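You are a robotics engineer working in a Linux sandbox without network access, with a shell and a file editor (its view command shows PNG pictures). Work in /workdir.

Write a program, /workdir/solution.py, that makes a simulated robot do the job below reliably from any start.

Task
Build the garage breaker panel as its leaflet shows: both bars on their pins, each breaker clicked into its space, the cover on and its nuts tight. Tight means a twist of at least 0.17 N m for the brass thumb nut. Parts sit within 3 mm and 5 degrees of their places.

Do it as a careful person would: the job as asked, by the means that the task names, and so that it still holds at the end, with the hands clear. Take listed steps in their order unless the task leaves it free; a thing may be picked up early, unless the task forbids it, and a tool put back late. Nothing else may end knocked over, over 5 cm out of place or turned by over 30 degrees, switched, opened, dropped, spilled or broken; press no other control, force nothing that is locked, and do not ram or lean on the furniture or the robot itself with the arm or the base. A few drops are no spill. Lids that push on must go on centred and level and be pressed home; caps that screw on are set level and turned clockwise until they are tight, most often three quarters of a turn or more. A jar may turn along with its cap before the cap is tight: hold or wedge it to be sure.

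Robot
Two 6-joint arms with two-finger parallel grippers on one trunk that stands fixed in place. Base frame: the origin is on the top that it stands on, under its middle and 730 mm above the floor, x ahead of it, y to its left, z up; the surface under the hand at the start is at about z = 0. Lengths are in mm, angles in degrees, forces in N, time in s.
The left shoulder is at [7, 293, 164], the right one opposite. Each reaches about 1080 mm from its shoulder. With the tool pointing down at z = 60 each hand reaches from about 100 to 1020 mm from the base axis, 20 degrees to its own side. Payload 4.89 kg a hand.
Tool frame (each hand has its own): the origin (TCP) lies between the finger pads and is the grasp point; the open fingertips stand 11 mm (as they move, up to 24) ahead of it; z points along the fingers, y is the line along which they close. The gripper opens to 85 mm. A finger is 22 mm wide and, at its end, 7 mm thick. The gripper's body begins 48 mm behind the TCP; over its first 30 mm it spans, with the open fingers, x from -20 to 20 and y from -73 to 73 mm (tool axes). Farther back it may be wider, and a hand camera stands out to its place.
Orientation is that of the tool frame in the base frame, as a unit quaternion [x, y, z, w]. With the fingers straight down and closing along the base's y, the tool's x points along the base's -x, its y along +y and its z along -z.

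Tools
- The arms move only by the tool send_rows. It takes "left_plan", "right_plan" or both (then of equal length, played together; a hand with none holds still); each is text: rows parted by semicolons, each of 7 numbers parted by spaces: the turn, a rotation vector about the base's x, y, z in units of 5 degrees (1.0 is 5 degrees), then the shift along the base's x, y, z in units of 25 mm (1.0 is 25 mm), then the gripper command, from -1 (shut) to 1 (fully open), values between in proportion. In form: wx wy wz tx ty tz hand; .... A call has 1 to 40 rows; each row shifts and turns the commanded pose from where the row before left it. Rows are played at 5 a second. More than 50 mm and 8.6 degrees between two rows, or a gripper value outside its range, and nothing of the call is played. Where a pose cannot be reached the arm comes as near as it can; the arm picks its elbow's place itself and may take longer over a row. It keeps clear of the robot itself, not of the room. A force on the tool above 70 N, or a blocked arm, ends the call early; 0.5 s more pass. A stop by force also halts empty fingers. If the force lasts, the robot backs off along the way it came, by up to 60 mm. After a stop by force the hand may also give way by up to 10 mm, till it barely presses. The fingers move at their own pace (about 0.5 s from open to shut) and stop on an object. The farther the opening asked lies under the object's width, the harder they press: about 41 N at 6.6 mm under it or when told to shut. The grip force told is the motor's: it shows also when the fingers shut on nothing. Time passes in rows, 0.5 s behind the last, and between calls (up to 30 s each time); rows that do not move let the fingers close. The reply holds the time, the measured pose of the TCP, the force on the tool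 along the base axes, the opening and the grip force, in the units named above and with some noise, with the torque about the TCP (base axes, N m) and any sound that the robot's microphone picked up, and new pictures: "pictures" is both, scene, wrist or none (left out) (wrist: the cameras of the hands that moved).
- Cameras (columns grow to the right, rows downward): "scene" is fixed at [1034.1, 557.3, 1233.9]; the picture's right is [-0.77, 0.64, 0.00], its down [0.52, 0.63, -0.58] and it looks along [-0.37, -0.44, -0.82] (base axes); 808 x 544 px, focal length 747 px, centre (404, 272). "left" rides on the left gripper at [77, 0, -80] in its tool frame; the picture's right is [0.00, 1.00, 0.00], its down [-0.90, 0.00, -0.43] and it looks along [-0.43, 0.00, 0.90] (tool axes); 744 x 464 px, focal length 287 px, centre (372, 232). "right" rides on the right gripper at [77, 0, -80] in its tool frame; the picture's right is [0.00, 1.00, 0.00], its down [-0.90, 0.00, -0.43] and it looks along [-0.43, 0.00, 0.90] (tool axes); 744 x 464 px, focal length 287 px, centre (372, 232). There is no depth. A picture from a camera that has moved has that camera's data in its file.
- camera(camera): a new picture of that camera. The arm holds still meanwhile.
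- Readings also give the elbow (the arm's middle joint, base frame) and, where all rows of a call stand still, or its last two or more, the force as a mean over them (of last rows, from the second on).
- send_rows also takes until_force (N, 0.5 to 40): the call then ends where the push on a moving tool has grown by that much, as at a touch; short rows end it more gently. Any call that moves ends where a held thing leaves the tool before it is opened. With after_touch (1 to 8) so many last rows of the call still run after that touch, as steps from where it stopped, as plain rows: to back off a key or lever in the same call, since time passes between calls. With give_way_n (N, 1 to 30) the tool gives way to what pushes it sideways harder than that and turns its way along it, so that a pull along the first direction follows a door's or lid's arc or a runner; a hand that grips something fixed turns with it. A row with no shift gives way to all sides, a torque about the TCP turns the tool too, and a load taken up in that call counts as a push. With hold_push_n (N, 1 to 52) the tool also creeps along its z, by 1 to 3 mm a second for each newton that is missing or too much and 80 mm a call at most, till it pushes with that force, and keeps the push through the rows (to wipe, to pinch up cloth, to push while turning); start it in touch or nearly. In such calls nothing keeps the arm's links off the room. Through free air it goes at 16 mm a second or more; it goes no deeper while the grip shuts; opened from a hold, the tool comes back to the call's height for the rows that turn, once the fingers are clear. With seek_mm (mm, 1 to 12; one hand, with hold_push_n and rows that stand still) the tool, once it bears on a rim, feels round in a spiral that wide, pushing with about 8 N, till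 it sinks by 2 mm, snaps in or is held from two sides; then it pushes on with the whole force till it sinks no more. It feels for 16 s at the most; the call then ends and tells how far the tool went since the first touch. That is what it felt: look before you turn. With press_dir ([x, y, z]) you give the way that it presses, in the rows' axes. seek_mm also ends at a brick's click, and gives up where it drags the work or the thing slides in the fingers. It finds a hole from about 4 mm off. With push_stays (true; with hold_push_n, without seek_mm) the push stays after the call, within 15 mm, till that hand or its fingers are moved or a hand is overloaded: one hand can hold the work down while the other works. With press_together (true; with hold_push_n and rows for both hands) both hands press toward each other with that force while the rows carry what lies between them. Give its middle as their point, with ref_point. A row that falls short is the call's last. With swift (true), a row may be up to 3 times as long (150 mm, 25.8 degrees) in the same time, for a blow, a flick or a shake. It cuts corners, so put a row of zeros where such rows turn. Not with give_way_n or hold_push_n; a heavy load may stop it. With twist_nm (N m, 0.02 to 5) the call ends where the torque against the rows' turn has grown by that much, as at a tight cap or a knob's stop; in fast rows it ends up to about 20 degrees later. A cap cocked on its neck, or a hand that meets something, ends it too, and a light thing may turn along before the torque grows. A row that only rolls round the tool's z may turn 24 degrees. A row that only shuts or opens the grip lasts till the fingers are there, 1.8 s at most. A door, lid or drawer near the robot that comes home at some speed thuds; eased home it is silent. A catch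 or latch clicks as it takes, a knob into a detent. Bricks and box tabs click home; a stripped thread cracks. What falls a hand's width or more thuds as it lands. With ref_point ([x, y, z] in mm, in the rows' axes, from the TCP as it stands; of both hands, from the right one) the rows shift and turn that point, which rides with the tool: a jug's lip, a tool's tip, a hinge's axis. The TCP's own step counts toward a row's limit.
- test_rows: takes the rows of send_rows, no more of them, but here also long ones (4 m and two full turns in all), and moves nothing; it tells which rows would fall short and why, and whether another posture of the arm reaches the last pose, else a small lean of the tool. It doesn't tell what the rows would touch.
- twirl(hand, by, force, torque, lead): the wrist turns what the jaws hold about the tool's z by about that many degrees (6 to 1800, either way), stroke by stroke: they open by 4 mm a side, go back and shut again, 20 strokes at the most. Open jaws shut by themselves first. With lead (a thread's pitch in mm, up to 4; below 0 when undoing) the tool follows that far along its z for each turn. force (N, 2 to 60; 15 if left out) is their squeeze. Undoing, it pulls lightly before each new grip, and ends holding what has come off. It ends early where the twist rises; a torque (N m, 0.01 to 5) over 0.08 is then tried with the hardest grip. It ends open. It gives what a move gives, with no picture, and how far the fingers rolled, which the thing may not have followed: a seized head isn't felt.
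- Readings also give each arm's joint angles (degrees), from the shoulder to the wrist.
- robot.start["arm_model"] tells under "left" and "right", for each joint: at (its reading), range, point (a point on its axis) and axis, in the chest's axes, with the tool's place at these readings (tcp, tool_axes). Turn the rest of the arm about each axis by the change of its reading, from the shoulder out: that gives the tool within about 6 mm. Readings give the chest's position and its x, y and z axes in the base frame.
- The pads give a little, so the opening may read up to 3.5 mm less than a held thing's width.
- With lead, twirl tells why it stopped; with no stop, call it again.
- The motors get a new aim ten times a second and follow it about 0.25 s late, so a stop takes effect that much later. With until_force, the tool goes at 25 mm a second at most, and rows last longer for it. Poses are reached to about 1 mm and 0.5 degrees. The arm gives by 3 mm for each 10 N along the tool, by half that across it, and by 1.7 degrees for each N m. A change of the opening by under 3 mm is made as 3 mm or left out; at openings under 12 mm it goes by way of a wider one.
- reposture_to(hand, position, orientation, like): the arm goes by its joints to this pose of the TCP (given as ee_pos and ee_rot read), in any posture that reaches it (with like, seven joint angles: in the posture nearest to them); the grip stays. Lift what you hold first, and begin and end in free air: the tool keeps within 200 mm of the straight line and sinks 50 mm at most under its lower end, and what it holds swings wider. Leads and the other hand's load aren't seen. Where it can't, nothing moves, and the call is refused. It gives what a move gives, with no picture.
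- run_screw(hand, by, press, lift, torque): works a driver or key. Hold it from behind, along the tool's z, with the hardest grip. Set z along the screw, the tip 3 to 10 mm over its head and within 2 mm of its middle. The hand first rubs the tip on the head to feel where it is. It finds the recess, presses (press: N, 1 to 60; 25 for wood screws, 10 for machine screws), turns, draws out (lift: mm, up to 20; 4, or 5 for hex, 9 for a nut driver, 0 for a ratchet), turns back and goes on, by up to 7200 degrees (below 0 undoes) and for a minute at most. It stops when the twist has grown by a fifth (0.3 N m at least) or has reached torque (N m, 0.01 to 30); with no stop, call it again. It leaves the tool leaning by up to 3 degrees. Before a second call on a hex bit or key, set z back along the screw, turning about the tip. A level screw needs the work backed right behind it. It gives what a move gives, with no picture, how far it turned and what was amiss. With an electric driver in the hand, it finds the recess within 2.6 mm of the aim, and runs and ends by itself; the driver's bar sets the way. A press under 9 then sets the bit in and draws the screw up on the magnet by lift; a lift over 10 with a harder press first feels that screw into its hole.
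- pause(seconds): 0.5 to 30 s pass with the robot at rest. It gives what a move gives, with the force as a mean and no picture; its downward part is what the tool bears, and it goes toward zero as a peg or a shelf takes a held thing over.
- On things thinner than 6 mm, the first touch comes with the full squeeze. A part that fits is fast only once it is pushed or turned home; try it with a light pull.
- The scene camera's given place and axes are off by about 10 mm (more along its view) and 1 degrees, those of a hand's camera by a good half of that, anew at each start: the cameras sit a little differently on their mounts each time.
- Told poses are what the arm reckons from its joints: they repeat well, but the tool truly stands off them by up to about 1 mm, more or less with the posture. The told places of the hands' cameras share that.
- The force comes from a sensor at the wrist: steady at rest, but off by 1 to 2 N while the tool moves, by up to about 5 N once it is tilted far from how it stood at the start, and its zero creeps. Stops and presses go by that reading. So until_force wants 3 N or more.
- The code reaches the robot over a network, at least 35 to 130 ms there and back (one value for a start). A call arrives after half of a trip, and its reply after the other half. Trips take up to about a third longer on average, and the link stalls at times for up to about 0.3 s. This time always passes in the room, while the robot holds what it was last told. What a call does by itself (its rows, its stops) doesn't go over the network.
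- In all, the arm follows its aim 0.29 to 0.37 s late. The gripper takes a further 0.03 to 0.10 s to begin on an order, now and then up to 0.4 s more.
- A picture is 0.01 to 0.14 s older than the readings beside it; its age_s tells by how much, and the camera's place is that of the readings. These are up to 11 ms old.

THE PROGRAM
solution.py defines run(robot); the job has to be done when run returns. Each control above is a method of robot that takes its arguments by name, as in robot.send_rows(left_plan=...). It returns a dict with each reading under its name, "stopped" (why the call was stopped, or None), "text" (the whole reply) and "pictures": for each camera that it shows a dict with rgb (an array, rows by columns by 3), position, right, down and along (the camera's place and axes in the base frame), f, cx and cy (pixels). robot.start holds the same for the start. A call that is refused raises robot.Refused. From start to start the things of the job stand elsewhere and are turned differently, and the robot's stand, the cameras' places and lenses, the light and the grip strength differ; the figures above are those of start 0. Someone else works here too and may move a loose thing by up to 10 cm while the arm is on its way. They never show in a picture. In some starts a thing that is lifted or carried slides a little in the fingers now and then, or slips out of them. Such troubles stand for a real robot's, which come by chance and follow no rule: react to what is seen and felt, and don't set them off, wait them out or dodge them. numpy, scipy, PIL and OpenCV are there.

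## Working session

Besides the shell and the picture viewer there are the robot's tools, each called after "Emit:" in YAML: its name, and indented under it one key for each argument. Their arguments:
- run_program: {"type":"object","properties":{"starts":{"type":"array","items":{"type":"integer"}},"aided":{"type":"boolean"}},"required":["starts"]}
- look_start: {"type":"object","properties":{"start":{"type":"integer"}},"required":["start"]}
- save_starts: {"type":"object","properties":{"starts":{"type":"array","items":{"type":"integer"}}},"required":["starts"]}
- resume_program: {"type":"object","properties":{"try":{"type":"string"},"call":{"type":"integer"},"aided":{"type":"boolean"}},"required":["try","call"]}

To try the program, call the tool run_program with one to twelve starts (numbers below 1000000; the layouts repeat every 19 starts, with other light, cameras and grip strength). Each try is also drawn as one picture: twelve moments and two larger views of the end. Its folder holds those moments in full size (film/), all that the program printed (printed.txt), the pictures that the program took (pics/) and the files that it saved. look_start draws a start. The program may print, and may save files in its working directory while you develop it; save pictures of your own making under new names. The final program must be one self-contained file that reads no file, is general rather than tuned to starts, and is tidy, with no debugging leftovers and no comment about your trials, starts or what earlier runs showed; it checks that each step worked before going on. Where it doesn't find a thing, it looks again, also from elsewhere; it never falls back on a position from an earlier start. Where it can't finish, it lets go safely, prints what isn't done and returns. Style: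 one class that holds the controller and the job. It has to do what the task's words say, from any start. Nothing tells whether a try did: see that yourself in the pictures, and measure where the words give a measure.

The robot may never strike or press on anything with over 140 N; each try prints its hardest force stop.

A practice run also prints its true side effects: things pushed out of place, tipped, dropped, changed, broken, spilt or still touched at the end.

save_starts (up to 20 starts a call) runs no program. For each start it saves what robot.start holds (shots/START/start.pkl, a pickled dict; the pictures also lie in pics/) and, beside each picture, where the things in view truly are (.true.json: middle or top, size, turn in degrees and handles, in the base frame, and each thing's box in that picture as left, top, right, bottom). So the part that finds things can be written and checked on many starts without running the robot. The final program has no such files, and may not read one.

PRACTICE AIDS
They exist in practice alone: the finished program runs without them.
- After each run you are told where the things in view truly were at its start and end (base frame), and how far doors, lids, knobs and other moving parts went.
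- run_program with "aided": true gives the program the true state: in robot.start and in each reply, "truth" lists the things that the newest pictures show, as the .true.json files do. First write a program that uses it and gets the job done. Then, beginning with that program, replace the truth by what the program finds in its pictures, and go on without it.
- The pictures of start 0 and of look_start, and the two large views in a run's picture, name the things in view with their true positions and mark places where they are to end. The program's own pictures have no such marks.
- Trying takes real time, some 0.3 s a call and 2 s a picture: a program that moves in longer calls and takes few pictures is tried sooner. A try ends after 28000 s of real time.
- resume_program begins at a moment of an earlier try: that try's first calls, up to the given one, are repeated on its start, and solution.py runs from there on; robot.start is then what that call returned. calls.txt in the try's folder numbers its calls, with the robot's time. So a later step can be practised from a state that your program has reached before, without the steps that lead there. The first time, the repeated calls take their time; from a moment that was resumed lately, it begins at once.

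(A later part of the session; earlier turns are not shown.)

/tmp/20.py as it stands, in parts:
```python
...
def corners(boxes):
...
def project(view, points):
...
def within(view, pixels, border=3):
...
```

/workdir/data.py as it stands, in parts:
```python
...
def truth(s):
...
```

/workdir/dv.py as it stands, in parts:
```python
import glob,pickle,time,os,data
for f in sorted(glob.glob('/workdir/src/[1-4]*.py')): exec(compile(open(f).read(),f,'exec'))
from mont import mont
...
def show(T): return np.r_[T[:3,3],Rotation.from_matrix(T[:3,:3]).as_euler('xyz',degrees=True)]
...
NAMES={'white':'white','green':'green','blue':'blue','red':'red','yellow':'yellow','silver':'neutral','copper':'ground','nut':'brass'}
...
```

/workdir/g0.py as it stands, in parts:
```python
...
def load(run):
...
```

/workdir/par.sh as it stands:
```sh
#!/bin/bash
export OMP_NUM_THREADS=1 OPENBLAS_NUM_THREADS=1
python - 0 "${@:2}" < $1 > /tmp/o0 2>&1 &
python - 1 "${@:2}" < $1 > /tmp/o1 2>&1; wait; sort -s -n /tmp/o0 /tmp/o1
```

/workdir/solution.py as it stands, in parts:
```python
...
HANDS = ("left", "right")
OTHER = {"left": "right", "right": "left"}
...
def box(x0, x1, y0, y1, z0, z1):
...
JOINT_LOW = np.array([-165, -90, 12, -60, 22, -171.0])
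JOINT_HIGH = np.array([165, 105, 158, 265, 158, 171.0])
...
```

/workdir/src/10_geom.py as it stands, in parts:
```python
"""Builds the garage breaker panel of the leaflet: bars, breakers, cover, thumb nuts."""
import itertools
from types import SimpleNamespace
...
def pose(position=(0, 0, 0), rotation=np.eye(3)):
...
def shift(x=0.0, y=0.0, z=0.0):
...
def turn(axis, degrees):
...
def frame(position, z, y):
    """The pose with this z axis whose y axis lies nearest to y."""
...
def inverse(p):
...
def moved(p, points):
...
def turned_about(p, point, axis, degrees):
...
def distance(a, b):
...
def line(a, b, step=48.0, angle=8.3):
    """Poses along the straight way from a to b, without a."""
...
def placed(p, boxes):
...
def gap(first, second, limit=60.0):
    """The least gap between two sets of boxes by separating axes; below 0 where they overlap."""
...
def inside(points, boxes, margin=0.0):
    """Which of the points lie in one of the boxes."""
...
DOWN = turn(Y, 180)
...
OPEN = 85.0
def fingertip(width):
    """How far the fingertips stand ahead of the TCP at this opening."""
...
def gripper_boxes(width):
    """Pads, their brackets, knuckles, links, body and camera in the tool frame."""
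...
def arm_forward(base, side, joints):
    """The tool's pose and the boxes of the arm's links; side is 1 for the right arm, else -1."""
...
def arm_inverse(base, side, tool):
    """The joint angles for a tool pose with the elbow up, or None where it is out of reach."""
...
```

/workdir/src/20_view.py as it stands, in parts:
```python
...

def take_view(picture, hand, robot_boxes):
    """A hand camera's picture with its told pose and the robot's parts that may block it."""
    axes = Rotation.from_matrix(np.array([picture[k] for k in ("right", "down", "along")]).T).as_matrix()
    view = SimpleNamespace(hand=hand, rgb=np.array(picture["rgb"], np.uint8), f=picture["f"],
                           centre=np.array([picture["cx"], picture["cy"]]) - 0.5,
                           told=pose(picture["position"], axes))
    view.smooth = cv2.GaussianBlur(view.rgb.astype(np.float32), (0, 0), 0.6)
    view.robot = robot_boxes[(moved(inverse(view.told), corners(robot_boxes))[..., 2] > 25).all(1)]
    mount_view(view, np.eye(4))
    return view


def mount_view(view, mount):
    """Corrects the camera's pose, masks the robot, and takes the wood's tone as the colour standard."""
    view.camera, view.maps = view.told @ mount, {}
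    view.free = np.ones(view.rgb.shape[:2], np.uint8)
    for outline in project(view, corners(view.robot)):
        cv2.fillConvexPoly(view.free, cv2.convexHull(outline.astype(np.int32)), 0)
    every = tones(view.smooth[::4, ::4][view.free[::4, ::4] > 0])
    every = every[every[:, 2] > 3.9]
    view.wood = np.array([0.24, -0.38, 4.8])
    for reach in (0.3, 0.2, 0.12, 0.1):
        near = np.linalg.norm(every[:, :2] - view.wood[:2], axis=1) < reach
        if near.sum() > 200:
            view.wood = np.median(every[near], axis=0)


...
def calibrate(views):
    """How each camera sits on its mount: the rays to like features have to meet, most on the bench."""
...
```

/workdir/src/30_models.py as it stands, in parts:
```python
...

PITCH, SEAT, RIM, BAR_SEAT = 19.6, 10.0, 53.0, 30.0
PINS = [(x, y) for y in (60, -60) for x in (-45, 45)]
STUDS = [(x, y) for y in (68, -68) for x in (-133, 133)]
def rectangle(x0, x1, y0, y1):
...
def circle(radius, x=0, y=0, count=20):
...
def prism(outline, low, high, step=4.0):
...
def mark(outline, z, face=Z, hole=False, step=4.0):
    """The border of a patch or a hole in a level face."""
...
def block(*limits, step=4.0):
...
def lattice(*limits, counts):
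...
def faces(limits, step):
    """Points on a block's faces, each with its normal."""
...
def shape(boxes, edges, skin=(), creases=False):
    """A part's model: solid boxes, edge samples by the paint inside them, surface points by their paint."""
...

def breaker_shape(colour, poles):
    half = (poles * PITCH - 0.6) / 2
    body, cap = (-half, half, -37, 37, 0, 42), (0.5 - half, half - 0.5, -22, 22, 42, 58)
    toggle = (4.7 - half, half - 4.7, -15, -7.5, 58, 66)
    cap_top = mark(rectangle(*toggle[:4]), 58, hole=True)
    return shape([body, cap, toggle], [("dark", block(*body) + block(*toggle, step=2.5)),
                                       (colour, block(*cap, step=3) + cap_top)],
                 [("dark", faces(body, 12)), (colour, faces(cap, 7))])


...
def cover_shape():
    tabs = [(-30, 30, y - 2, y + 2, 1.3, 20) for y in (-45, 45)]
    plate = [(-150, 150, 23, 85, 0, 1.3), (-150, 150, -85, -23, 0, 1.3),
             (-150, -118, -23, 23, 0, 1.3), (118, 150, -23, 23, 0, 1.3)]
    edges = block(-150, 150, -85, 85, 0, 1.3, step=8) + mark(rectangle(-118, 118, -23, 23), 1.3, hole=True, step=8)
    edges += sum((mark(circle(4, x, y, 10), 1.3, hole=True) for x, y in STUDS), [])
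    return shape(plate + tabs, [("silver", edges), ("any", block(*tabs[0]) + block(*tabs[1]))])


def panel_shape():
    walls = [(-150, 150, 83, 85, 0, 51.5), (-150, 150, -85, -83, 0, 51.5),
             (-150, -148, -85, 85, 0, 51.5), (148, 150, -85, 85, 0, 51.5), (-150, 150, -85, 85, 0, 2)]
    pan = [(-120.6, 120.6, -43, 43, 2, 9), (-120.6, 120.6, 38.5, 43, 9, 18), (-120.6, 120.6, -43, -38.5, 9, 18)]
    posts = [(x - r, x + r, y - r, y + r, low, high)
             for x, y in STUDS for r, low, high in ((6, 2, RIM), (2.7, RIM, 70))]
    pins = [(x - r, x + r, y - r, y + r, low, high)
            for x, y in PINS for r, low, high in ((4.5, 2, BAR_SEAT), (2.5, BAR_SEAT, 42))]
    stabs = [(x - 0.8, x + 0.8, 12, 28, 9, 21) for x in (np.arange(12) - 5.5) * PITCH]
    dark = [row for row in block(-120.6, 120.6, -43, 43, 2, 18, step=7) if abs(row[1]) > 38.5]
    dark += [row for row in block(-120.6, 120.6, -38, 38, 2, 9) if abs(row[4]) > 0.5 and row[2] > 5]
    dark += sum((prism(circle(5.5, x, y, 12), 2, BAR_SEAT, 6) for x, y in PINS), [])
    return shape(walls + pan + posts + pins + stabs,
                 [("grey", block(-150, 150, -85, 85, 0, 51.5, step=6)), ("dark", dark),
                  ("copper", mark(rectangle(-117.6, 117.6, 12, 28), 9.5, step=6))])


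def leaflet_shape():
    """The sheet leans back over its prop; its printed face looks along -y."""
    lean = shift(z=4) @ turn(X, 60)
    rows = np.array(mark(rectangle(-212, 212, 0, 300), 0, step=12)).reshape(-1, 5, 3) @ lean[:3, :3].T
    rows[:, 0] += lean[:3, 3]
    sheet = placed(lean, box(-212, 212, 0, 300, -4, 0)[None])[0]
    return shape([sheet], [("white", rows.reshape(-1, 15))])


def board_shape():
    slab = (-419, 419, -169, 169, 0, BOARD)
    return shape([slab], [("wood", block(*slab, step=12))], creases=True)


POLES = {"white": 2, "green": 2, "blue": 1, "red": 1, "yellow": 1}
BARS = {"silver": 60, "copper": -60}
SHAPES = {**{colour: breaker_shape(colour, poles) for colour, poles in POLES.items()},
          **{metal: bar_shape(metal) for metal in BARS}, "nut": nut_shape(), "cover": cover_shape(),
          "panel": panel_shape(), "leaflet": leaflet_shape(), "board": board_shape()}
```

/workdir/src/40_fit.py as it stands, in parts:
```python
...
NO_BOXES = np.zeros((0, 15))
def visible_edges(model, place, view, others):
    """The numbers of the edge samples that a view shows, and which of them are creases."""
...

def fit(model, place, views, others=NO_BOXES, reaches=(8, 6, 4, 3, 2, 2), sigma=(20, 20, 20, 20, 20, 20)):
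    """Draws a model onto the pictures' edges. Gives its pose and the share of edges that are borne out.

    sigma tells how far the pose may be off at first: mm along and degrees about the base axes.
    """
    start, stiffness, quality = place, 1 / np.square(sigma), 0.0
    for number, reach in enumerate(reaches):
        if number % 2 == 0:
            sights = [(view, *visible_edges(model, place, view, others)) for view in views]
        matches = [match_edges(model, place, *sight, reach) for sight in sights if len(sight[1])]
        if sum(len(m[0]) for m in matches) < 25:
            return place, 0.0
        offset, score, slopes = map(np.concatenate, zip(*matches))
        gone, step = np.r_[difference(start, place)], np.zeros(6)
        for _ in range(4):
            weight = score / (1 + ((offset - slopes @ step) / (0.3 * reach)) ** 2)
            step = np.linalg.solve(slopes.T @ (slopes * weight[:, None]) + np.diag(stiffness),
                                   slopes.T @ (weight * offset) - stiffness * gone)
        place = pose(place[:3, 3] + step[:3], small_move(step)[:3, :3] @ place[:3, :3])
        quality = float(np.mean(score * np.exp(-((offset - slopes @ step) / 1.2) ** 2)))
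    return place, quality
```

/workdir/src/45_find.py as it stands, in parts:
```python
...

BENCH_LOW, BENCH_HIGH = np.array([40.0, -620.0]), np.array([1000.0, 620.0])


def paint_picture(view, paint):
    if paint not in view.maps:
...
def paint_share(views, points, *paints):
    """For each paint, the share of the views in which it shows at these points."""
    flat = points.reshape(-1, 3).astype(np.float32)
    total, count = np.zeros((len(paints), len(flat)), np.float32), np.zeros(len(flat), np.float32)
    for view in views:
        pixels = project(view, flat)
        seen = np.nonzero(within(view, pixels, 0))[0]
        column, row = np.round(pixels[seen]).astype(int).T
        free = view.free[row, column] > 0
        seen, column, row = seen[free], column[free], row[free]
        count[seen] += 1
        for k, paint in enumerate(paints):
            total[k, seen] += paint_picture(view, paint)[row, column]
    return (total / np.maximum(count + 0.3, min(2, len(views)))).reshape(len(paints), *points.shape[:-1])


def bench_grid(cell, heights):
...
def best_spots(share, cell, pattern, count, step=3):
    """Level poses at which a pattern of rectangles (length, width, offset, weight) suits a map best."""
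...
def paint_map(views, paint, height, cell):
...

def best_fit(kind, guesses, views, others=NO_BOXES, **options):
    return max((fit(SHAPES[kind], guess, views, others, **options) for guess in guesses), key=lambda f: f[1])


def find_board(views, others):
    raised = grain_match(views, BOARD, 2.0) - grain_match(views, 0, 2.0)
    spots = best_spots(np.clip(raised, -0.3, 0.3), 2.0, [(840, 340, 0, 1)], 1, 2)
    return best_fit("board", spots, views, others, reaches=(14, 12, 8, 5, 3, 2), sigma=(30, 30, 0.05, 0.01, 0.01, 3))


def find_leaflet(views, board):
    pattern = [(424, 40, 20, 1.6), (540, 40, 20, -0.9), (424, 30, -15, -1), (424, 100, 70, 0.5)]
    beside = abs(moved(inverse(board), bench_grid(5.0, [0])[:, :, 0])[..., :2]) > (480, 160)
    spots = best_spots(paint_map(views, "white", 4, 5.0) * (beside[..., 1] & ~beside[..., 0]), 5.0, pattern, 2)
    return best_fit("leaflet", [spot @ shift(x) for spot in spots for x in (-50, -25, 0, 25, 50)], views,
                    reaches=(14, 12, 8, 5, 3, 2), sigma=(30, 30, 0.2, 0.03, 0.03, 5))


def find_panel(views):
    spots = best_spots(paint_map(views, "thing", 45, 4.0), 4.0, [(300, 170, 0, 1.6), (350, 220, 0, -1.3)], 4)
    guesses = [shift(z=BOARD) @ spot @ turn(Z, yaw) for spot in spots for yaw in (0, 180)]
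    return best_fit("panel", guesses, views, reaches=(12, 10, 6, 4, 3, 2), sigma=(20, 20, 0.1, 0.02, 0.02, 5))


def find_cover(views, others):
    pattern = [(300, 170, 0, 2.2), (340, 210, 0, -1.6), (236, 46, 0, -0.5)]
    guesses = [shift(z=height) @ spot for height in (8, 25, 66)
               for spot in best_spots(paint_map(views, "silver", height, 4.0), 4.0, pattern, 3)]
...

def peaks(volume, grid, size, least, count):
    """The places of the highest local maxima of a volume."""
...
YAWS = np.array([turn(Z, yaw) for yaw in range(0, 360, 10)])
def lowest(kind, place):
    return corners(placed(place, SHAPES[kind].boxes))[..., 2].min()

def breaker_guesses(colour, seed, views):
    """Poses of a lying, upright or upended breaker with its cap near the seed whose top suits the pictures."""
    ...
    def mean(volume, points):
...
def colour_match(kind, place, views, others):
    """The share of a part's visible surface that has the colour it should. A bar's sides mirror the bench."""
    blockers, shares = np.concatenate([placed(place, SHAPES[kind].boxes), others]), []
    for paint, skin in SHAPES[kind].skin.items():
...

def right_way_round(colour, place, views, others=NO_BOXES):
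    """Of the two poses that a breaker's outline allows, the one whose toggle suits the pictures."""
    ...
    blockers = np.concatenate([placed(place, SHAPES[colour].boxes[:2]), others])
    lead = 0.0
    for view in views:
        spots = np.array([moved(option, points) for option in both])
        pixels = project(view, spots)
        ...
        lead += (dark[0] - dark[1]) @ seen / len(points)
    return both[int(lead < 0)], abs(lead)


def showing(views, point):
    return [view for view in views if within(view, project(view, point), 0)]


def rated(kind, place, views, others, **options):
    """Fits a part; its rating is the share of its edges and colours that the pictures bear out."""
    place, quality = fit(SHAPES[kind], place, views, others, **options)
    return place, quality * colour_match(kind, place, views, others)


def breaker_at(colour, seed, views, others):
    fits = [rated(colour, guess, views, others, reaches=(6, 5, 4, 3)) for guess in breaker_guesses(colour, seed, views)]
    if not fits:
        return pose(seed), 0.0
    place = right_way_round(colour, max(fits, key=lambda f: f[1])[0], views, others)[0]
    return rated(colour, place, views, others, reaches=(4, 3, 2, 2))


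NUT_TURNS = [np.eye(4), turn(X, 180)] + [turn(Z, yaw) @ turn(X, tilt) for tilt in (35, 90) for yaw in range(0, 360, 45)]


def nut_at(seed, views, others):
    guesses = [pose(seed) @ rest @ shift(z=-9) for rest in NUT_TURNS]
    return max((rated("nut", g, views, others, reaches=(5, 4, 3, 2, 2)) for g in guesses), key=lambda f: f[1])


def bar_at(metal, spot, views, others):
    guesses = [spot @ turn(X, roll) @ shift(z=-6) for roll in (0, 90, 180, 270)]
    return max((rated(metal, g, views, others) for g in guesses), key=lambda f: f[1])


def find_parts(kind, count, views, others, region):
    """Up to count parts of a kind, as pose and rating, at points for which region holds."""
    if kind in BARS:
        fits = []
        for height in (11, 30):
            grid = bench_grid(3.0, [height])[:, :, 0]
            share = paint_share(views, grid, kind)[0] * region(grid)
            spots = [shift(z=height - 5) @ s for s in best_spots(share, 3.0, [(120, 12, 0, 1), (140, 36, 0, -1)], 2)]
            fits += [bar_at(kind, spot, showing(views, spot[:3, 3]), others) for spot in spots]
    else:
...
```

View /workdir/v/a.png

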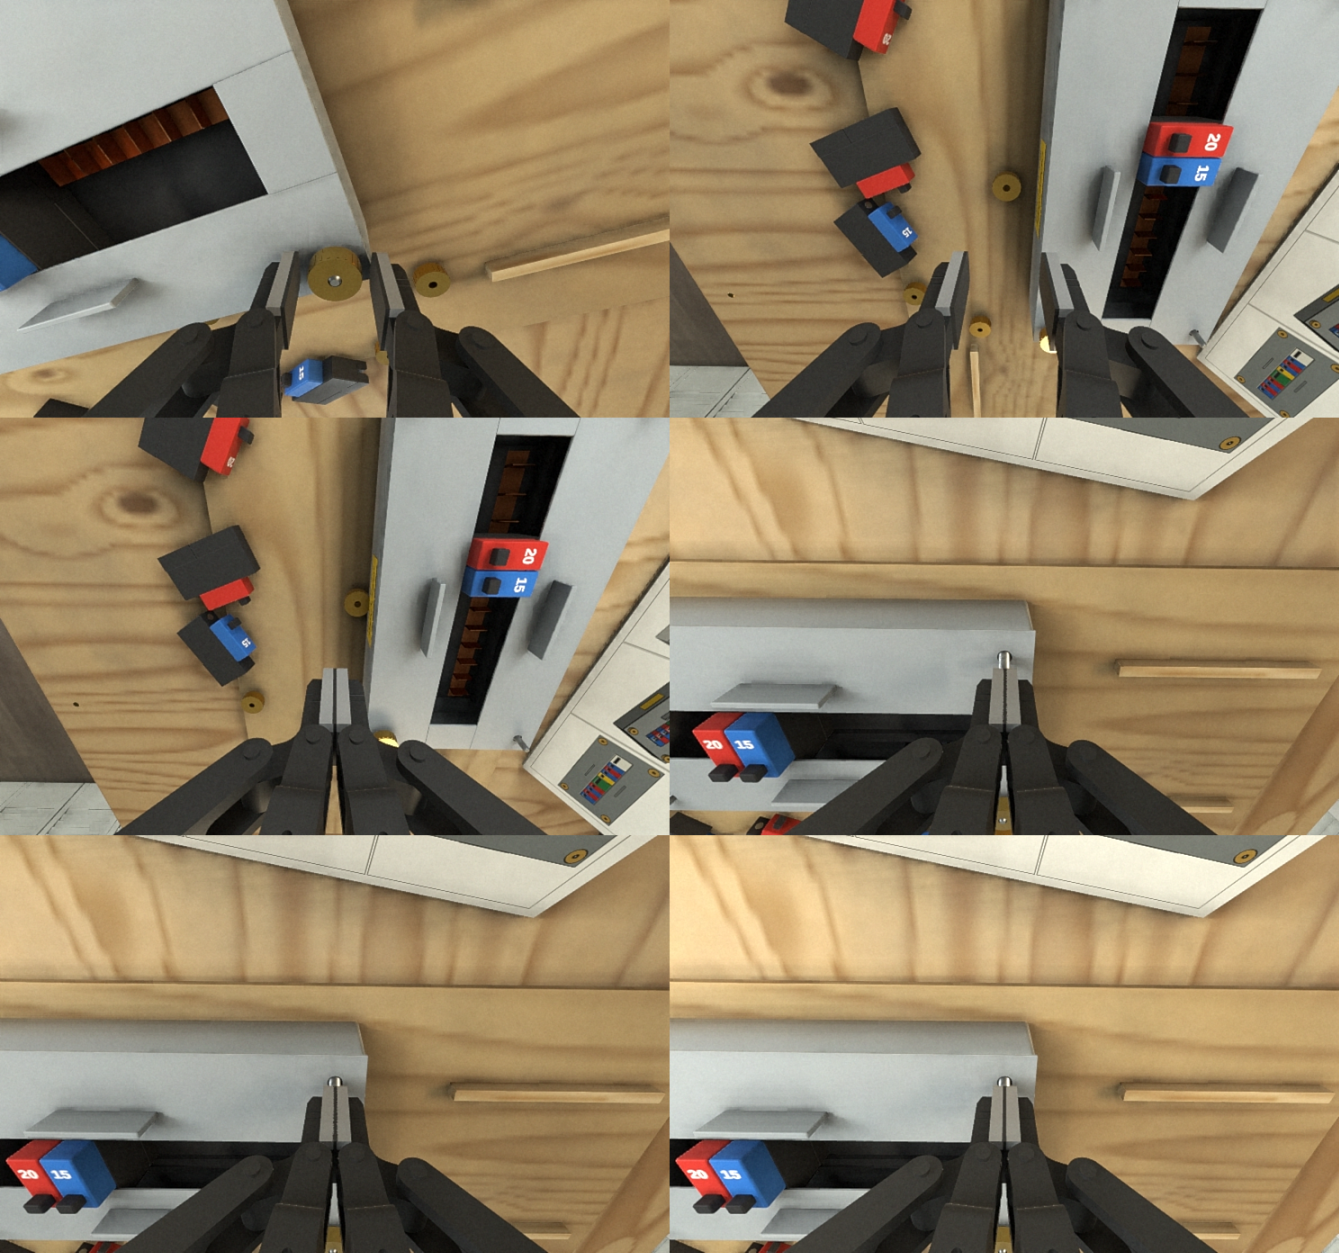

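```bash
cd /workdir && python - <<'E'
s=open('src/40_fit.py').read()
s=s.replace('''def fit(model, place, views, others=NO_BOXES, reaches=(8, 6, 4, 3, 2, 2), sigma=(20, 20, 20, 20, 20, 20)):
    """Draws a model onto the pictures' edges. Gives its pose and the share of edges that are borne out.

    sigma tells how far the pose may be off at first: mm along and degrees about the base axes.
    """
    start, stiffness, quality = place, 1 / np.square(sigma), 0.0
''','''def fit(model, place, views, others=NO_BOXES, reaches=(8, 6, 4, 3, 2, 2), sigma=(20,) * 6, axes=np.eye(3)):
    """Draws a model onto the pictures' edges. Gives its pose and the share of edges that are borne out.

    sigma tells how freely the pose may change: mm along and degrees about the given axes.
    """
    spread = np.kron(np.eye(2), axes) / sigma
    start, stiffness, quality = place, spread @ spread.T, 0.0
''').replace('''slopes.T @ (slopes * weight[:, None]) + np.diag(stiffness),
                                   slopes.T @ (weight * offset) - stiffness * gone)''','''slopes.T @ (slopes * weight[:, None]) + stiffness,
                                   slopes.T @ (weight * offset) - stiffness @ gone)''')
open('src/40_fit.py','w').write(s)

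s=open('src/30_models.py').read()
s=s.replace("PITCH, SEAT, RIM, BAR_SEAT = 19.6, 10.0, 53.0, 30.0","PITCH, SEAT, BAR_SEAT, RIM, NUT_SEAT, STUD_TOP = 19.6, 10.0, 30.0, 53.0, 54.3, 70.0")
s=s.replace("(2.7, RIM, 70))","(2.7, RIM, STUD_TOP))")
s=s.replace('''def leaflet_shape''','''def stud_shape():
    length = STUD_TOP - NUT_SEAT
    return shape([(-2, 2, -2, 2, 0, length)], [("any", prism(circle(3, count=16), 0, length, 1))])


def leaflet_shape''')
s=s.replace('''"panel": panel_shape(), "leaflet"''','''"panel": panel_shape(), "stud": stud_shape(), "leaflet"''')
s=s.replace('''def breaker_shape''','''def joined(pieces):
    """One model of several, each with its pose."""
    edges = []
    for model, place in pieces:
        rows = model.edges.reshape(-1, 5, 3) @ place[:3, :3].T
        rows[:, 0] += place[:3, 3]
        edges.append(rows.reshape(-1, 15))
    return SimpleNamespace(boxes=np.concatenate([placed(place, model.boxes) for model, place in pieces]),
                           edges=np.concatenate(edges), paints=np.concatenate([model.paints for model, _ in pieces]),
                           creases=False, skin={})


def breaker_shape''')
a=s.index('    lean = shift(z=4)'); b=s.index('def board_shape')
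s=s[:a]+'''    sheet = shape([(-212, 212, 0, 300, -4, 0)], [("white", mark(rectangle(-212, 212, 0, 300), 0, step=12))])
    return joined([(sheet, shift(z=4) @ turn(X, 60))])


'''+s[b:]
s=s.replace('''("any", block(*tabs[0]) + block(*tabs[1]))])''','''("any", block(*tabs[0]) + block(*tabs[1]))],
                 [("silver", np.concatenate([faces(strip, 25) for strip in plate[:2]]))])''')
open('src/30_models.py','w').write(s)

s=open('src/45_find.py').read()
s=s.replace('''def best_fit(kind, guesses, views, others=NO_BOXES, **options):
    return max((fit(SHAPES[kind], guess, views, others, **options) for guess in guesses), key=lambda f: f[1])
''','''def best(fits):
    return max(fits, key=lambda f: f[1], default=(np.eye(4), 0.0))


def best_fit(model, guesses, views, others=NO_BOXES, **options):
    return best(fit(model, guess, views, others, **options) for guess in guesses)
''')
s=s.replace('best_fit("board", spots, views, others, reaches=(14, 12, 8, 5, 3, 2), sigma=(30, 30, 0.05, 0.01, 0.01, 3))','best_fit(SHAPES["board"], spots, views, reaches=WIDE, sigma=LEVEL)').replace('def find_board(views, others)','def find_board(views)')
s=s.replace('''    return best_fit("leaflet", [spot @ shift(x) for spot in spots for x in (-50, -25, 0, 25, 50)], views,
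                    reaches=(14, 12, 8, 5, 3, 2), sigma=(30, 30, 0.2, 0.03, 0.03, 5))''','''    guesses = [spot @ shift(x) for spot in spots for x in (-50, -25, 0, 25, 50)]
    return best_fit(SHAPES["leaflet"], guesses, views, reaches=WIDE, sigma=LEVEL)''')
s=s.replace('def find_panel(views):','def find_panel(model, views):').replace('best_fit("panel", guesses, views, reaches=(12, 10, 6, 4, 3, 2), sigma=(20, 20, 0.1, 0.02, 0.02, 5))','best_fit(model, guesses, views, reaches=WIDE, sigma=LEVEL)')
s=s.replace('''BENCH_LOW, BENCH_HIGH = np.array([40.0, -620.0]), np.array([1000.0, 620.0])
''','''BENCH_LOW, BENCH_HIGH = np.array([40.0, -620.0]), np.array([1000.0, 620.0])
WIDE = (14, 12, 8, 5, 3, 2)
LEVEL = (30, 30, 0.1, 0.02, 0.02, 5)
''')
a=s.index('def find_cover'); b=s.index('def peaks'); s=s[:a]+s[b:]
a=s.index('def showing')
s=s[:a]+'''def showing(views, point):
    return [view for view in views if within(view, project(view, point), 0)]


def solid(kind, place):
    return placed(place, SHAPES[kind].boxes)


def rated(kind, place, views, others, **options):
    """Fits a part; its rating is the share of its edges and colours that the pictures bear out."""
    place, quality = fit(SHAPES[kind], place, views, others, **options)
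    return place, quality * colour_match(kind, place, views, others)


def resting(kind, place, views, others, **options):
    """Fits a part that has to rest on the others, not float over them or stick in them."""
    place, rating = rated(kind, place, views, others, **options)
    apart = gap(solid(kind, place), others)
    amiss = max(0, -apart - 2, apart - (2 if kind == "nut" else 15))
    return place, rating / (1 + (amiss / 1.5) ** 2)


def breaker_at(colour, seed, views, others):
    place = best(resting(colour, guess, views, others, reaches=(6, 5, 4, 3))
                 for guess in breaker_guesses(colour, seed, views))[0]
    return resting(colour, right_way_round(colour, place, views, others), views, others, reaches=(4, 3, 2, 2))


NUT_TURNS = [np.eye(4), turn(X, 180)] + [turn(Z, yaw) @ turn(X, tilt) for tilt in (35, 90) for yaw in range(0, 360, 45)]


def nut_at(seed, views, others):
    guesses = [pose(seed) @ rest @ shift(z=-9) for rest in NUT_TURNS]
    return best(resting("nut", guess, views, others, reaches=(5, 4, 3, 2, 2)) for guess in guesses)


def bar_at(metal, spot, views, others):
    return best(resting(metal, spot @ turn(X, roll) @ shift(z=-6), views, others) for roll in (0, 90, 180, 270))


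def find_parts(kind, count, views, others, region):
    """Likely poses and ratings, best first, for count parts of a kind at points for which region holds."""
    fits = []
    if kind == "cover":
        pattern = [(300, 170, 0, 2.2), (340, 210, 0, -1.6), (236, 46, 0, -0.5)]
        fits = [resting(kind, shift(z=height) @ spot, views, others, reaches=WIDE + (2, 2)) for height in (8, 25, 66, 85)
                for spot in best_spots(paint_map(views, "silver", height, 4.0), 4.0, pattern, 3)]
    elif kind in BARS:
        for height in (11, 30, 54):
            grid = bench_grid(3.0, [height])[:, :, 0]
            share = paint_share(views, grid, kind)[0] * region(grid)
            spots = [shift(z=height - 5) @ s for s in best_spots(share, 3.0, [(120, 12, 0, 1), (140, 36, 0, -1)], 3)]
            fits += [bar_at(kind, spot, showing(views, spot[:3, 3]), others) for spot in spots]
    else:
        grid = bench_grid(4.0, np.arange(6, 110, 5.0))
        wanted = region(grid)
        share, dark = np.zeros((2, *wanted.shape), np.float32)
        share[wanted], dark[wanted] = paint_share(views, grid[wanted], "brass" if kind == "nut" else kind, "dark")
        if kind != "nut":
            share *= ndimage.maximum_filter(ndimage.uniform_filter(dark, 3), 11)
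        fits = [nut_at(seed, showing(views, seed), others) if kind == "nut"
                else breaker_at(kind, seed, showing(views, seed), others)
                for seed in peaks(share, grid, (7, 7, 9), 0.25, 2 * count + 3)]
    found = []
    for place, rating in sorted(fits, key=lambda f: -f[1]):
        if all(gap(solid(kind, place), solid(kind, p)) > -5 for p, _ in found):
            found.append((place, rating))
    return found
'''
s=s.replace("    return both[int(lead < 0)], abs(lead)","    return both[int(lead < 0)]")
s=s.replace("return corners(placed(place, SHAPES[kind].boxes))[..., 2].min()","return corners(solid(kind, place))[..., 2].min()")
s=s.replace("np.concatenate([placed(place, SHAPES[kind].boxes), others]), []","np.concatenate([solid(kind, place), others]), []")
open('src/45_find.py','w').write(s)
E
cat > src/50_grasps.py <<'E'


# ---------------------------------------------------------------- the leaflet, and ways to hold the parts

ROW = ("white", "blue", "red", "blue", "yellow", "green", "red", "blue", "red", "blue")


def leaflet_steps():
    """Each part with its pose in the panel, in the leaflet's order. The panel's label faces -y."""
    steps, slot = [(metal, shift(0, y, BAR_SEAT)) for metal, y in BARS.items()], 0
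    for colour in ROW:
        steps.append((colour, shift((slot + POLES[colour] / 2 - 6) * PITCH, 0, SEAT)))
        slot += POLES[colour]
    return steps + [("cover", shift(z=RIM))] + [("nut", shift(x, y, NUT_SEAT)) for x, y in STUDS]


STEPS = leaflet_steps()


def like_turns(kind):
    """The turns about its upright axis that leave a part the same."""
    return [turn(Z, yaw) for yaw in range(0, 360, 360 if kind in POLES else 15 if kind == "nut" else 180)]


def misfit(kind, place, seat):
    """How far a part is from a seat, in mm and degrees."""
    if kind == "nut":
        return distance(place, seat)[0], np.degrees(np.arccos(min(1, place[:3, 2] @ seat[:3, 2])))
    return min((distance(place, seat @ like) for like in like_turns(kind)), key=lambda d: d[1])


def grasp_of(tool, width, cost=0.0):
    """A grasp: the tool's pose in the part's frame, the part's width, and the opening to come with."""
    return SimpleNamespace(tool=tool, width=width, cost=cost, opening=min(OPEN, width + (14 if width < 5 else 11)))


@functools.cache
def final_grasps(kind):
    """The grasps from above with which a part can be set into the panel."""
    if kind in POLES:
        tips, width = [((2.5 if POLES[kind] == 1 else 0, 0, 42.6), 0)], 44
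    elif kind in BARS:
        tips, width = [((0, 0, 2.5), 0), ((0, 0, 5), 1)], 12
    elif kind == "cover":
        tips, width = [((0, 45, 3), 0)], 4
    else:
        tips, width = [((x, 0, z), (z - 4) / 3 + abs(x) / 2) for z in (4, 6.5, 8.5) for x in (0, -2.5, 2.5)], 24.5
    return [grasp_of(like @ pose(tip) @ DOWN @ turn(Z, flip) @ shift(z=-fingertip(width)), width, cost)
            for tip, cost in tips for like in like_turns(kind) for flip in (0, 180)[:1 if kind == "nut" else 2]]


def handles(kind):
    """Pairs of faces to grip: a frame between them with y across, their half sizes along x and z, the width."""
    if kind in POLES:
        half = SHAPES[kind].boxes[0, 3]
        return [(shift(z=21), (half, 21), 74), (shift(z=50), (half - 0.5, 8), 44),
                (shift(z=21) @ turn(Z, 90), (37, 21), 2 * half), (shift(0, 8, 29) @ turn(X, 90), (half, 14), 58)]
    if kind in BARS:
        return [(shift(z=6), (55, 6), 12), (shift(z=6.5) @ turn(X, 90), (55, 6), 13)]
    if kind == "nut":
        return [(shift(z=9), (1.5, 5), 24.5)]
    return [(shift(0, 45, 10.6), (30, 9.4), 4)]


@functools.cache
def all_grasps(kind):
    """Grasps from every side whose pads cover enough of a handle and whose hand is clear of the part."""
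    grasps, boxes = [], SHAPES[kind].boxes
    middle = np.average(boxes[:, :3], axis=0, weights=boxes[:, 3:6].prod(1))
    for (centre, (half_x, half_z), width), angle in itertools.product(handles(kind), range(0, 360, 15)):
        way, hand = turn(Y, angle), gripper_boxes(width + 1.5)
        face = lattice(-half_x, half_x, 0, 0, -half_z, half_z, counts=(23, 1, 13))
        local, pad = face @ way[:3, :3], min(22, 2 * max(half_x, half_z)) * min(22, 2 * min(half_x, half_z))
        wide, deep = abs(local[:, 0]).max(), abs(local[:, 2]).max()
        for side in [s for s in (0, -3, 3, -8, 8, -20, 20, -45, 45) if abs(s) < max(wide, 4)]:
            for depth in np.arange(deep - 2.5, -deep, -max(2, deep / 5)):
                touched = (abs(local[:, 0] - side) < 11) & (local[:, 2] < depth) & (local[:, 2] > depth - 37)
                covered = min(1.0, touched.mean() * 4 * half_x * half_z / pad)
                if covered < 0.4:
                    continue
                lever = np.linalg.norm(moved(centre, face[touched].mean(0)) - middle)
                cost = 3 * (1 - covered) + lever / 15 + 0.6 * (angle % 90 > 0) + abs(side) / 30
                for flip in (0, 180):
                    tool = centre @ way @ shift(side, 0, depth - fingertip(width)) @ turn(Z, flip)
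                    if gap(placed(tool, hand), boxes, 2) > 0.5:
                        grasps.append(grasp_of(tool, width, cost))
    likes = like_turns(kind)[:12]
    return [grasp_of(like @ g.tool, g.width, g.cost) for g in grasps for like in likes]


@functools.cache
def sweep(width, opening, back):
    """The room that a gripper takes as it comes in along its z from so far back, and shuts."""
    stages = [placed(shift(z=-z), gripper_boxes(opening)) for z in np.arange(0, back + 1, 25)]
    return np.concatenate([gripper_boxes(width + 1)[:6], *stages])


def can_pass(grasp, final):
    """Whether one hand can take a part by the final grasp while the other holds it."""
    if grasp.tool[:3, 2] @ final.tool[:3, 2] > 0.3:
        return False
    return gap(*(placed(g.tool, sweep(g.width, g.opening, 50)) for g in (grasp, final)), 5) > 3


def rests(kind):
    """The ways in which a part can be stood on a level top, upright first."""
    turns = [np.eye(4)]
    if kind != "cover":
        turns += [turn(Y, 90), turn(Y, -90)] if kind in POLES else [turn(X, 90), turn(X, -90)]
    if kind in BARS or kind == "nut":
        turns.append(turn(X, 180))
    middle = SHAPES[kind].boxes[0, :3]
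    return [shift(z=-lowest(kind, t @ pose(-middle))) @ t @ pose(-middle) for t in turns]


def quarter_turns(place):
    """By how many quarter turns a part is off upright; one that merely leans counts a half."""
    lean = np.degrees(np.arccos(np.clip(place[2, 2], -1, 1)))
    return 0.5 if 12 < lean < 45 else round(lean / 90)
E
sed -i 's/^import itertools/import functools\nimport itertools/' src/10_geom.py
sed -i "s#src/\[1-4\]#src/[1-6]#" dv.py
cat > /tmp/t.py <<'E'
from dv import *
for k in ('blue','white','copper','nut','cover'):
    t0=time.time(); G=all_grasps(k); F=final_grasps(k); t1=time.time()-t0
    print(k,len(G),len(F),round(t1,1),[sum(abs(g.width-w)<.1 for g in G) for w in sorted({g.width for g in G})],'final self gap',gap(placed(F[0].tool,gripper_boxes(F[0].width+1.5)),SHAPES[k].boxes))
    if k!='nut':
        t0=time.time(); P=[g for g in G if any(can_pass(g,f) for f in F)]; print('   pass',len(P),round(time.time()-t0,1),[(g.width,show(g.tool).round(0).tolist(),round(g.cost,1)) for g in sorted(P,key=lambda g:g.cost)[:4]])
E
python - < /tmp/t.py
```

```text
blue 4552 2 0.9 [np.int64(2160), np.int64(204), np.int64(664), np.int64(1524)] final self gap 0.75
   pass 2002 1.1 [(np.float64(19.0), [-0.0, -4.0, 24.0, -90.0, 90.0, 0.0], np.float64(0.3)), (np.float64(19.0), [-0.0, -4.0, 24.0, -90.0, -90.0, 0.0], np.float64(0.3)), (np.float64(19.0), [0.0, 4.0, 24.0, 90.0, -90.0, 0.0], np.float64(0.3)), (np.float64(19.0), [0.0, 4.0, 24.0, 90.0, 90.0, 0.0], np.float64(0.3))]
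white 5234 2 1.1 [np.int64(2150), np.int64(224), np.int64(804), np.int64(2056)] final self gap 0.75
   pass 2579 1.3 [(np.float64(38.6), [-0.0, -3.0, 24.0, -90.0, 90.0, 0.0], np.float64(0.3)), (np.float64(38.6), [-0.0, -3.0, 24.0, -90.0, -90.0, 0.0], np.float64(0.3)), (np.float64(38.6), [0.0, 3.0, 24.0, 90.0, -90.0, 0.0], np.float64(0.3)), (np.float64(38.6), [0.0, 3.0, 24.0, 90.0, 90.0, 0.0], np.float64(0.3))]
copper 6328 8 0.5 [3164, 3164] final self gap 0.75
   pass 1088 11.3 [(12, [-49.0, 0.0, 6.0, -0.0, 90.0, 0.0], np.float64(2.7)), (12, [49.0, -0.0, 6.0, -180.0, 90.0, 0.0], np.float64(2.7)), (12, [-49.0, 0.0, 6.0, 180.0, -90.0, 0.0], np.float64(2.7)), (12, [49.0, -0.0, 6.0, -0.0, -90.0, 0.0], np.float64(2.7))]
nut 2592 216 0.1 [2592] final self gap 1.799999999999999
cover 520 4 0.3 [520] final self gap 0.75
   pass 48 0.0 [(4, [19.0, 45.0, 19.0, 180.0, -75.0, 180.0], np.float64(3.9)), (4, [-19.0, -45.0, 19.0, 180.0, -75.0, -0.0], np.float64(3.9)), (4, [-19.0, 45.0, 19.0, 180.0, -75.0, 0.0], np.float64(3.9)), (4, [19.0, -45.0, 19.0, 180.0, -75.0, -180.0], np.float64(3.9))]<sys>:0: UserWarning: Gimbal lock detected. Setting third angle to zero since it is not possible to uniquely determine all angles.
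```

```bash
cd /workdir && cat >> src/50_grasps.py <<'E'


@functools.cache
def passing_grasps(kind):
    """The grasps from which the other hand can take a breaker over."""
    return [g for g in all_grasps(kind) if kind in POLES and any(can_pass(g, final) for final in final_grasps(kind))]


def can_stand(grasp, rest):
    """Whether a part held so can be stood on a level top in this way."""
    upward = (rest @ grasp.tool)[2]
    if upward[2] > -np.cos(np.radians(STEEPEST)) or abs(upward[1]) > 0.3:
        return False
    return (corners(sweep(grasp.width, grasp.opening, 0)) @ upward[:3]).min() + upward[3] > 2


def settled(kind, place, ground):
    """A fitted pose, made level if it nearly is, and set on the ground if it nearly touches it."""
    axis = place[:3, abs(place[2, :3]).argmax()]
    error = np.degrees(np.cross(axis * np.sign(axis[2]), Z))
    if np.linalg.norm(error) < (8 if kind == "nut" else 2.5):
        place = turned_about(place, moved(place, SHAPES[kind].boxes[0, :3]), error, 1)
    apart = gap(solid(kind, place), ground)
    return shift(z=-apart) @ place if abs(apart) < 2.5 else place
E
python - <<'E'
s=open('/workdir/src/50_grasps.py').read()
s=s.replace('''STEPS = leaflet_steps()
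''','''STEPS = leaflet_steps()
STEEPEST = 65
''')
s=s.replace('''    turns = [np.eye(4)]
    if kind != "cover":
        turns += [turn(Y, 90), turn(Y, -90)] if kind in POLES else [turn(X, 90), turn(X, -90)]
    if kind in BARS or kind == "nut":
        turns.append(turn(X, 180))
''','''    turns = [np.eye(4)]
    if kind in POLES:
        turns += [turn(Y, 90), turn(Y, -90)]
    elif kind != "cover":
        turns += [turn(X, 90) @ like for like in like_turns(kind)] + [turn(X, 180)]
''')
open('/workdir/src/50_grasps.py','w').write(s)
E
cat > src/60_job.py <<'E'


# ---------------------------------------------------------------- the job

PARK = {"left": shift(480, 430, 380) @ DOWN, "right": shift(480, -430, 380) @ DOWN}
SURVEY = ((430, 300, 0, 10), (560, 250, 0, 10), (520, 290, -80, 0), (570, 30, 0, 15), (530, 40, 80, 5), (380, 60, 0, 5))
TABLE = box(-300, 1500, -1200, 1200, -200, 0)[None]
STANDOFF, HOVER, LEAST_RATING, TWIST = 80.0, 95.0, 0.13, 0.27
NUDGES = [(0, 0)] + [tuple(p) for radius in (1.2, 2.4) for p in circle(radius, count=6)]


class PanelJob:
    """Finds the parts, plans how to hold each, and builds them into the panel."""

    def __init__(self, robot):
        self.robot, self.reading = robot, robot.start
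        self.troubles = (RuntimeError, robot.Refused)
        chest = np.array(robot.start["chest position"])
        self.arms = {hand: (chest + robot.start["arm_model"][hand]["point"][0], side)
                     for hand, side in zip(HANDS, (-1, 1))}
        self.opening = dict.fromkeys(HANDS, OPEN)
        self.held = dict.fromkeys(HANDS)
        self.mounts = dict.fromkeys(HANDS, np.eye(4))
        self.random = np.random.default_rng(0)
        self.board = self.panel = self.bare_wood = None
        self.ground, self.room = TABLE, NO_BOXES
        self.loose, self.fitted = [], []
        self.assembly = joined([(SHAPES["panel"], np.eye(4))])
        self.snapped = False

    # ------------------------------------------------------------ what is where

    def tool(self, hand):
        return pose(self.reading[f"{hand}_ee_pos"], Rotation.from_quat(self.reading[f"{hand}_ee_rot"]).as_matrix())

    def joints(self, hand):
        return np.delete(self.reading[f"{hand}_joint angles"], 2)

    def width(self, hand):
        return float(np.clip(self.reading[f"{hand}_grip_width"], 0, OPEN))

    def hand_boxes(self, hand):
        """The gripper and what it holds, in the tool's frame."""
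        part = self.held[hand]
        if part:
            return np.concatenate([gripper_boxes(part.width), solid(part.kind, part.grip)])
        return np.concatenate([gripper_boxes(self.width(hand)), gripper_boxes(self.opening[hand])])

    def arm_boxes(self, hand):
        links = arm_forward(*self.arms[hand], self.joints(hand))[1]
        return np.concatenate([links, placed(self.tool(hand), self.hand_boxes(hand))])

    def parts_boxes(self, *without):
        return np.concatenate([NO_BOXES] + [solid(p.kind, p.place) for p in self.loose
                                            if all(p is not other for other in without)])

    def things(self, *without):
        """All that stands on the ground, as boxes."""
        panel = NO_BOXES if self.panel is None else placed(self.panel, self.assembly.boxes)
        return np.concatenate([self.room, panel, self.parts_boxes(*without)])

    def scenery(self, *without):
        return np.concatenate([self.ground, self.things(*without)])

    def forget(self, part):
        self.loose = [p for p in self.loose if p is not part]

    # ------------------------------------------------------------ moving

    def note(self, reply):
        """Takes in a reply and gives the reason for its stop, if any. Notices what has left the fingers."""
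        self.reading = reply
        self.snapped |= "heard: snap" in reply["text"]
        for hand, part in self.held.items():
            if part and not self.holds(hand, part.width):
                self.held[hand] = None
                raise RuntimeError(f"the {part.kind} part slipped out of the {hand} hand")
        return reply["stopped"]

    def holds(self, hand, width):
        return max(1.5, width - 4.5) < self.width(hand) < width + 3

    def send(self, hand, path, still=0, **options):
        """Plays a list of poses from where the tool is, then rows at rest."""
        poses = [self.tool(hand), *path]
        rows = [np.r_[rotation / 5, way / 25] for way, rotation in map(difference, poses, poses[1:])]
        rows = [" ".join(f"{value:.4f}" for value in (*row, 2 * self.opening[hand] / OPEN - 1))
                for row in rows + [np.zeros(6)] * still]
        for first in range(0, len(rows), 40):
            stop = self.note(self.robot.send_rows(**{f"{hand}_plan": ";".join(rows[first:first + 40])}, **options))
            if stop:
                return stop
        return None

    def grip(self, hand, opening):
        self.opening[hand] = float(np.clip(opening, 0, OPEN))
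        self.send(hand, [], still=2)

    def move(self, hand, goal, step=30.0, still=1, **options):
        """Goes straight to a pose. Tells whether something stopped it."""
        return bool(self.send(hand, line(self.tool(hand), goal, step), still, **options))

    def steady(self, hand, goal):
        """Goes straight to a pose close by, as exactly as the readings allow."""
        for _ in range(3):
            way, angle = distance(self.tool(hand), goal)
            if way < 0.3 and angle < 0.15:
                break
            self.move(hand, goal, step=10.0)

    def reach(self, hand, tool, obstacles):
        """The joint angles for a tool pose at which the arm is clear of the obstacles and of its hand."""
        joints = arm_inverse(*self.arms[hand], tool)
        if joints is not None:
            links = arm_forward(*self.arms[hand], joints)[1]
            if gap(links, obstacles, 7) > 6 and gap(placed(tool, sweep(OPEN, OPEN, 0)), links[:3], 16) > 15:
                return joints
        return None

    def detours(self, hand, start, goal):
        """Lists of postures to pass through on a way: none, raised ones, then any between here and home."""
        yield []
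        for rise in (40, 90, 160):
            first, last = (arm_inverse(*self.arms[hand], shift(z=rise) @ end) for end in (start, goal))
            yield from (vias for vias in ([first], [last], [first, last]) if all(v is not None for v in vias))
        ends = [arm_inverse(*self.arms[hand], end) for end in (start, goal, PARK[hand])]
        ends = np.array([end for end in ends if end is not None])
        for count in np.repeat((1, 2), 150):
            shares = self.random.dirichlet(np.ones(len(ends)), (count, 6))
            vias = (shares * ends.T).sum(-1) + self.random.normal(0, 12, (count, 6))
            yield list(np.clip(vias, JOINT_LOW, JOINT_HIGH))

    def route(self, hand, goal):
        """Poses along a way by the joints that keeps clear of everything and does not dip."""
        arm, own, start = self.arms[hand], self.hand_boxes(hand), self.tool(hand)
        ends = [self.joints(hand), arm_inverse(*arm, goal)]
        if ends[1] is None:
            raise RuntimeError(f"the {hand} hand cannot reach that far")
        obstacles = np.concatenate([self.things(), self.arm_boxes(OTHER[hand])])

        def clearances(joints):
            tool, links = arm_forward(*arm, joints)
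            boxes = placed(tool, own)
            return np.array([gap(boxes, obstacles, 25), gap(links, obstacles, 12), gap(boxes, links[:3], 20),
                             min(corners(boxes)[..., 2].min(), 275 if self.board is None else 100)])

        least = np.minimum(*map(clearances, ends)) - (2, 1, 2, 8)
        step = 30.0 if self.held[hand] else 47.0
        for vias in self.detours(hand, start, goal):
            postures = [ends[0], *vias, ends[1]]
            fine = np.concatenate([np.linspace(a, b, 2 + int(abs(b - a).max()))[1:]
                                   for a, b in zip(postures, postures[1:])])
            if all((clearances(joints) >= least).all() for joints in self.random.permutation(fine[::2])):
                path, tools = [start], [arm_forward(*arm, joints)[0] for joints in fine[:-1]] + [goal]
                for tool, following in zip(tools, tools[1:]):
                    if (np.array(distance(path[-1], following)) > (step, 8.3)).any():
                        path += line(path[-1], tool)
                return path[1:] + line(path[-1], goal)
        raise RuntimeError(f"no clear way for the {hand} hand")

    def travel(self, hand, goal, opening=None):
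        if opening is not None:
            self.opening[hand] = opening
        stop = self.send(hand, self.route(hand, goal), still=2)
        if stop or (np.array(distance(self.tool(hand), goal)) > (8, 3)).any():
            raise RuntimeError(f"the {hand} hand did not arrive: {stop}")

    def park(self, hand):
        if distance(self.tool(hand), PARK[hand])[0] > 20:
            self.travel(hand, PARK[hand])

    def back_off(self, hand):
        self.move(hand, self.tool(hand) @ shift(z=-STANDOFF), still=2)

    # ------------------------------------------------------------ looking

    def view_of(self, hand, picture):
        boxes = [placed(self.tool(h), gripper_boxes(self.width(h))) for h in HANDS] + [self.arm_boxes(OTHER[hand])[:6]]
        return take_view(picture, hand, np.concatenate(boxes), self.mounts[hand])

    def look(self, hand):
        return self.view_of(hand, self.robot.camera(camera=hand)["pictures"][hand])

    def survey(self, spread):
        """Pictures of the whole bench from both hands; spread scatters the places they are taken from."""
        views = []
        for hand, sign in zip(HANDS, (1, -1)):
            self.park(OTHER[hand])
            for entry in SURVEY:
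                x, y, yaw, tilt = entry + spread * self.random.uniform(-1, 1, 4) * (60, 60, 30, 8)
                goal = shift(x, sign * y, 310 - 30 * spread) @ turn(Z, sign * yaw) @ turn(Y, tilt) @ DOWN
                clear = gap(placed(goal, gripper_boxes(OPEN)), self.room) > 25
                if clear and self.reach(hand, goal, self.room) is not None:
                    self.travel(hand, goal, OPEN)
                    views.append(self.look(hand))
            self.park(hand)
        return views

    def get_bearings(self):
        """Calibrates the cameras and finds the board, the leaflet and the parts."""
        views = [self.view_of(hand, self.robot.start["pictures"][hand]) for hand in HANDS]
        for hand in sorted(HANDS, key=lambda h: -abs(self.tool(h)[1, 3])):
            self.move(hand, shift(z=PARK[hand][2, 3] - self.tool(hand)[2, 3]) @ self.tool(hand))
            self.park(hand)
        for spread in (0, 0.3, 0.3):
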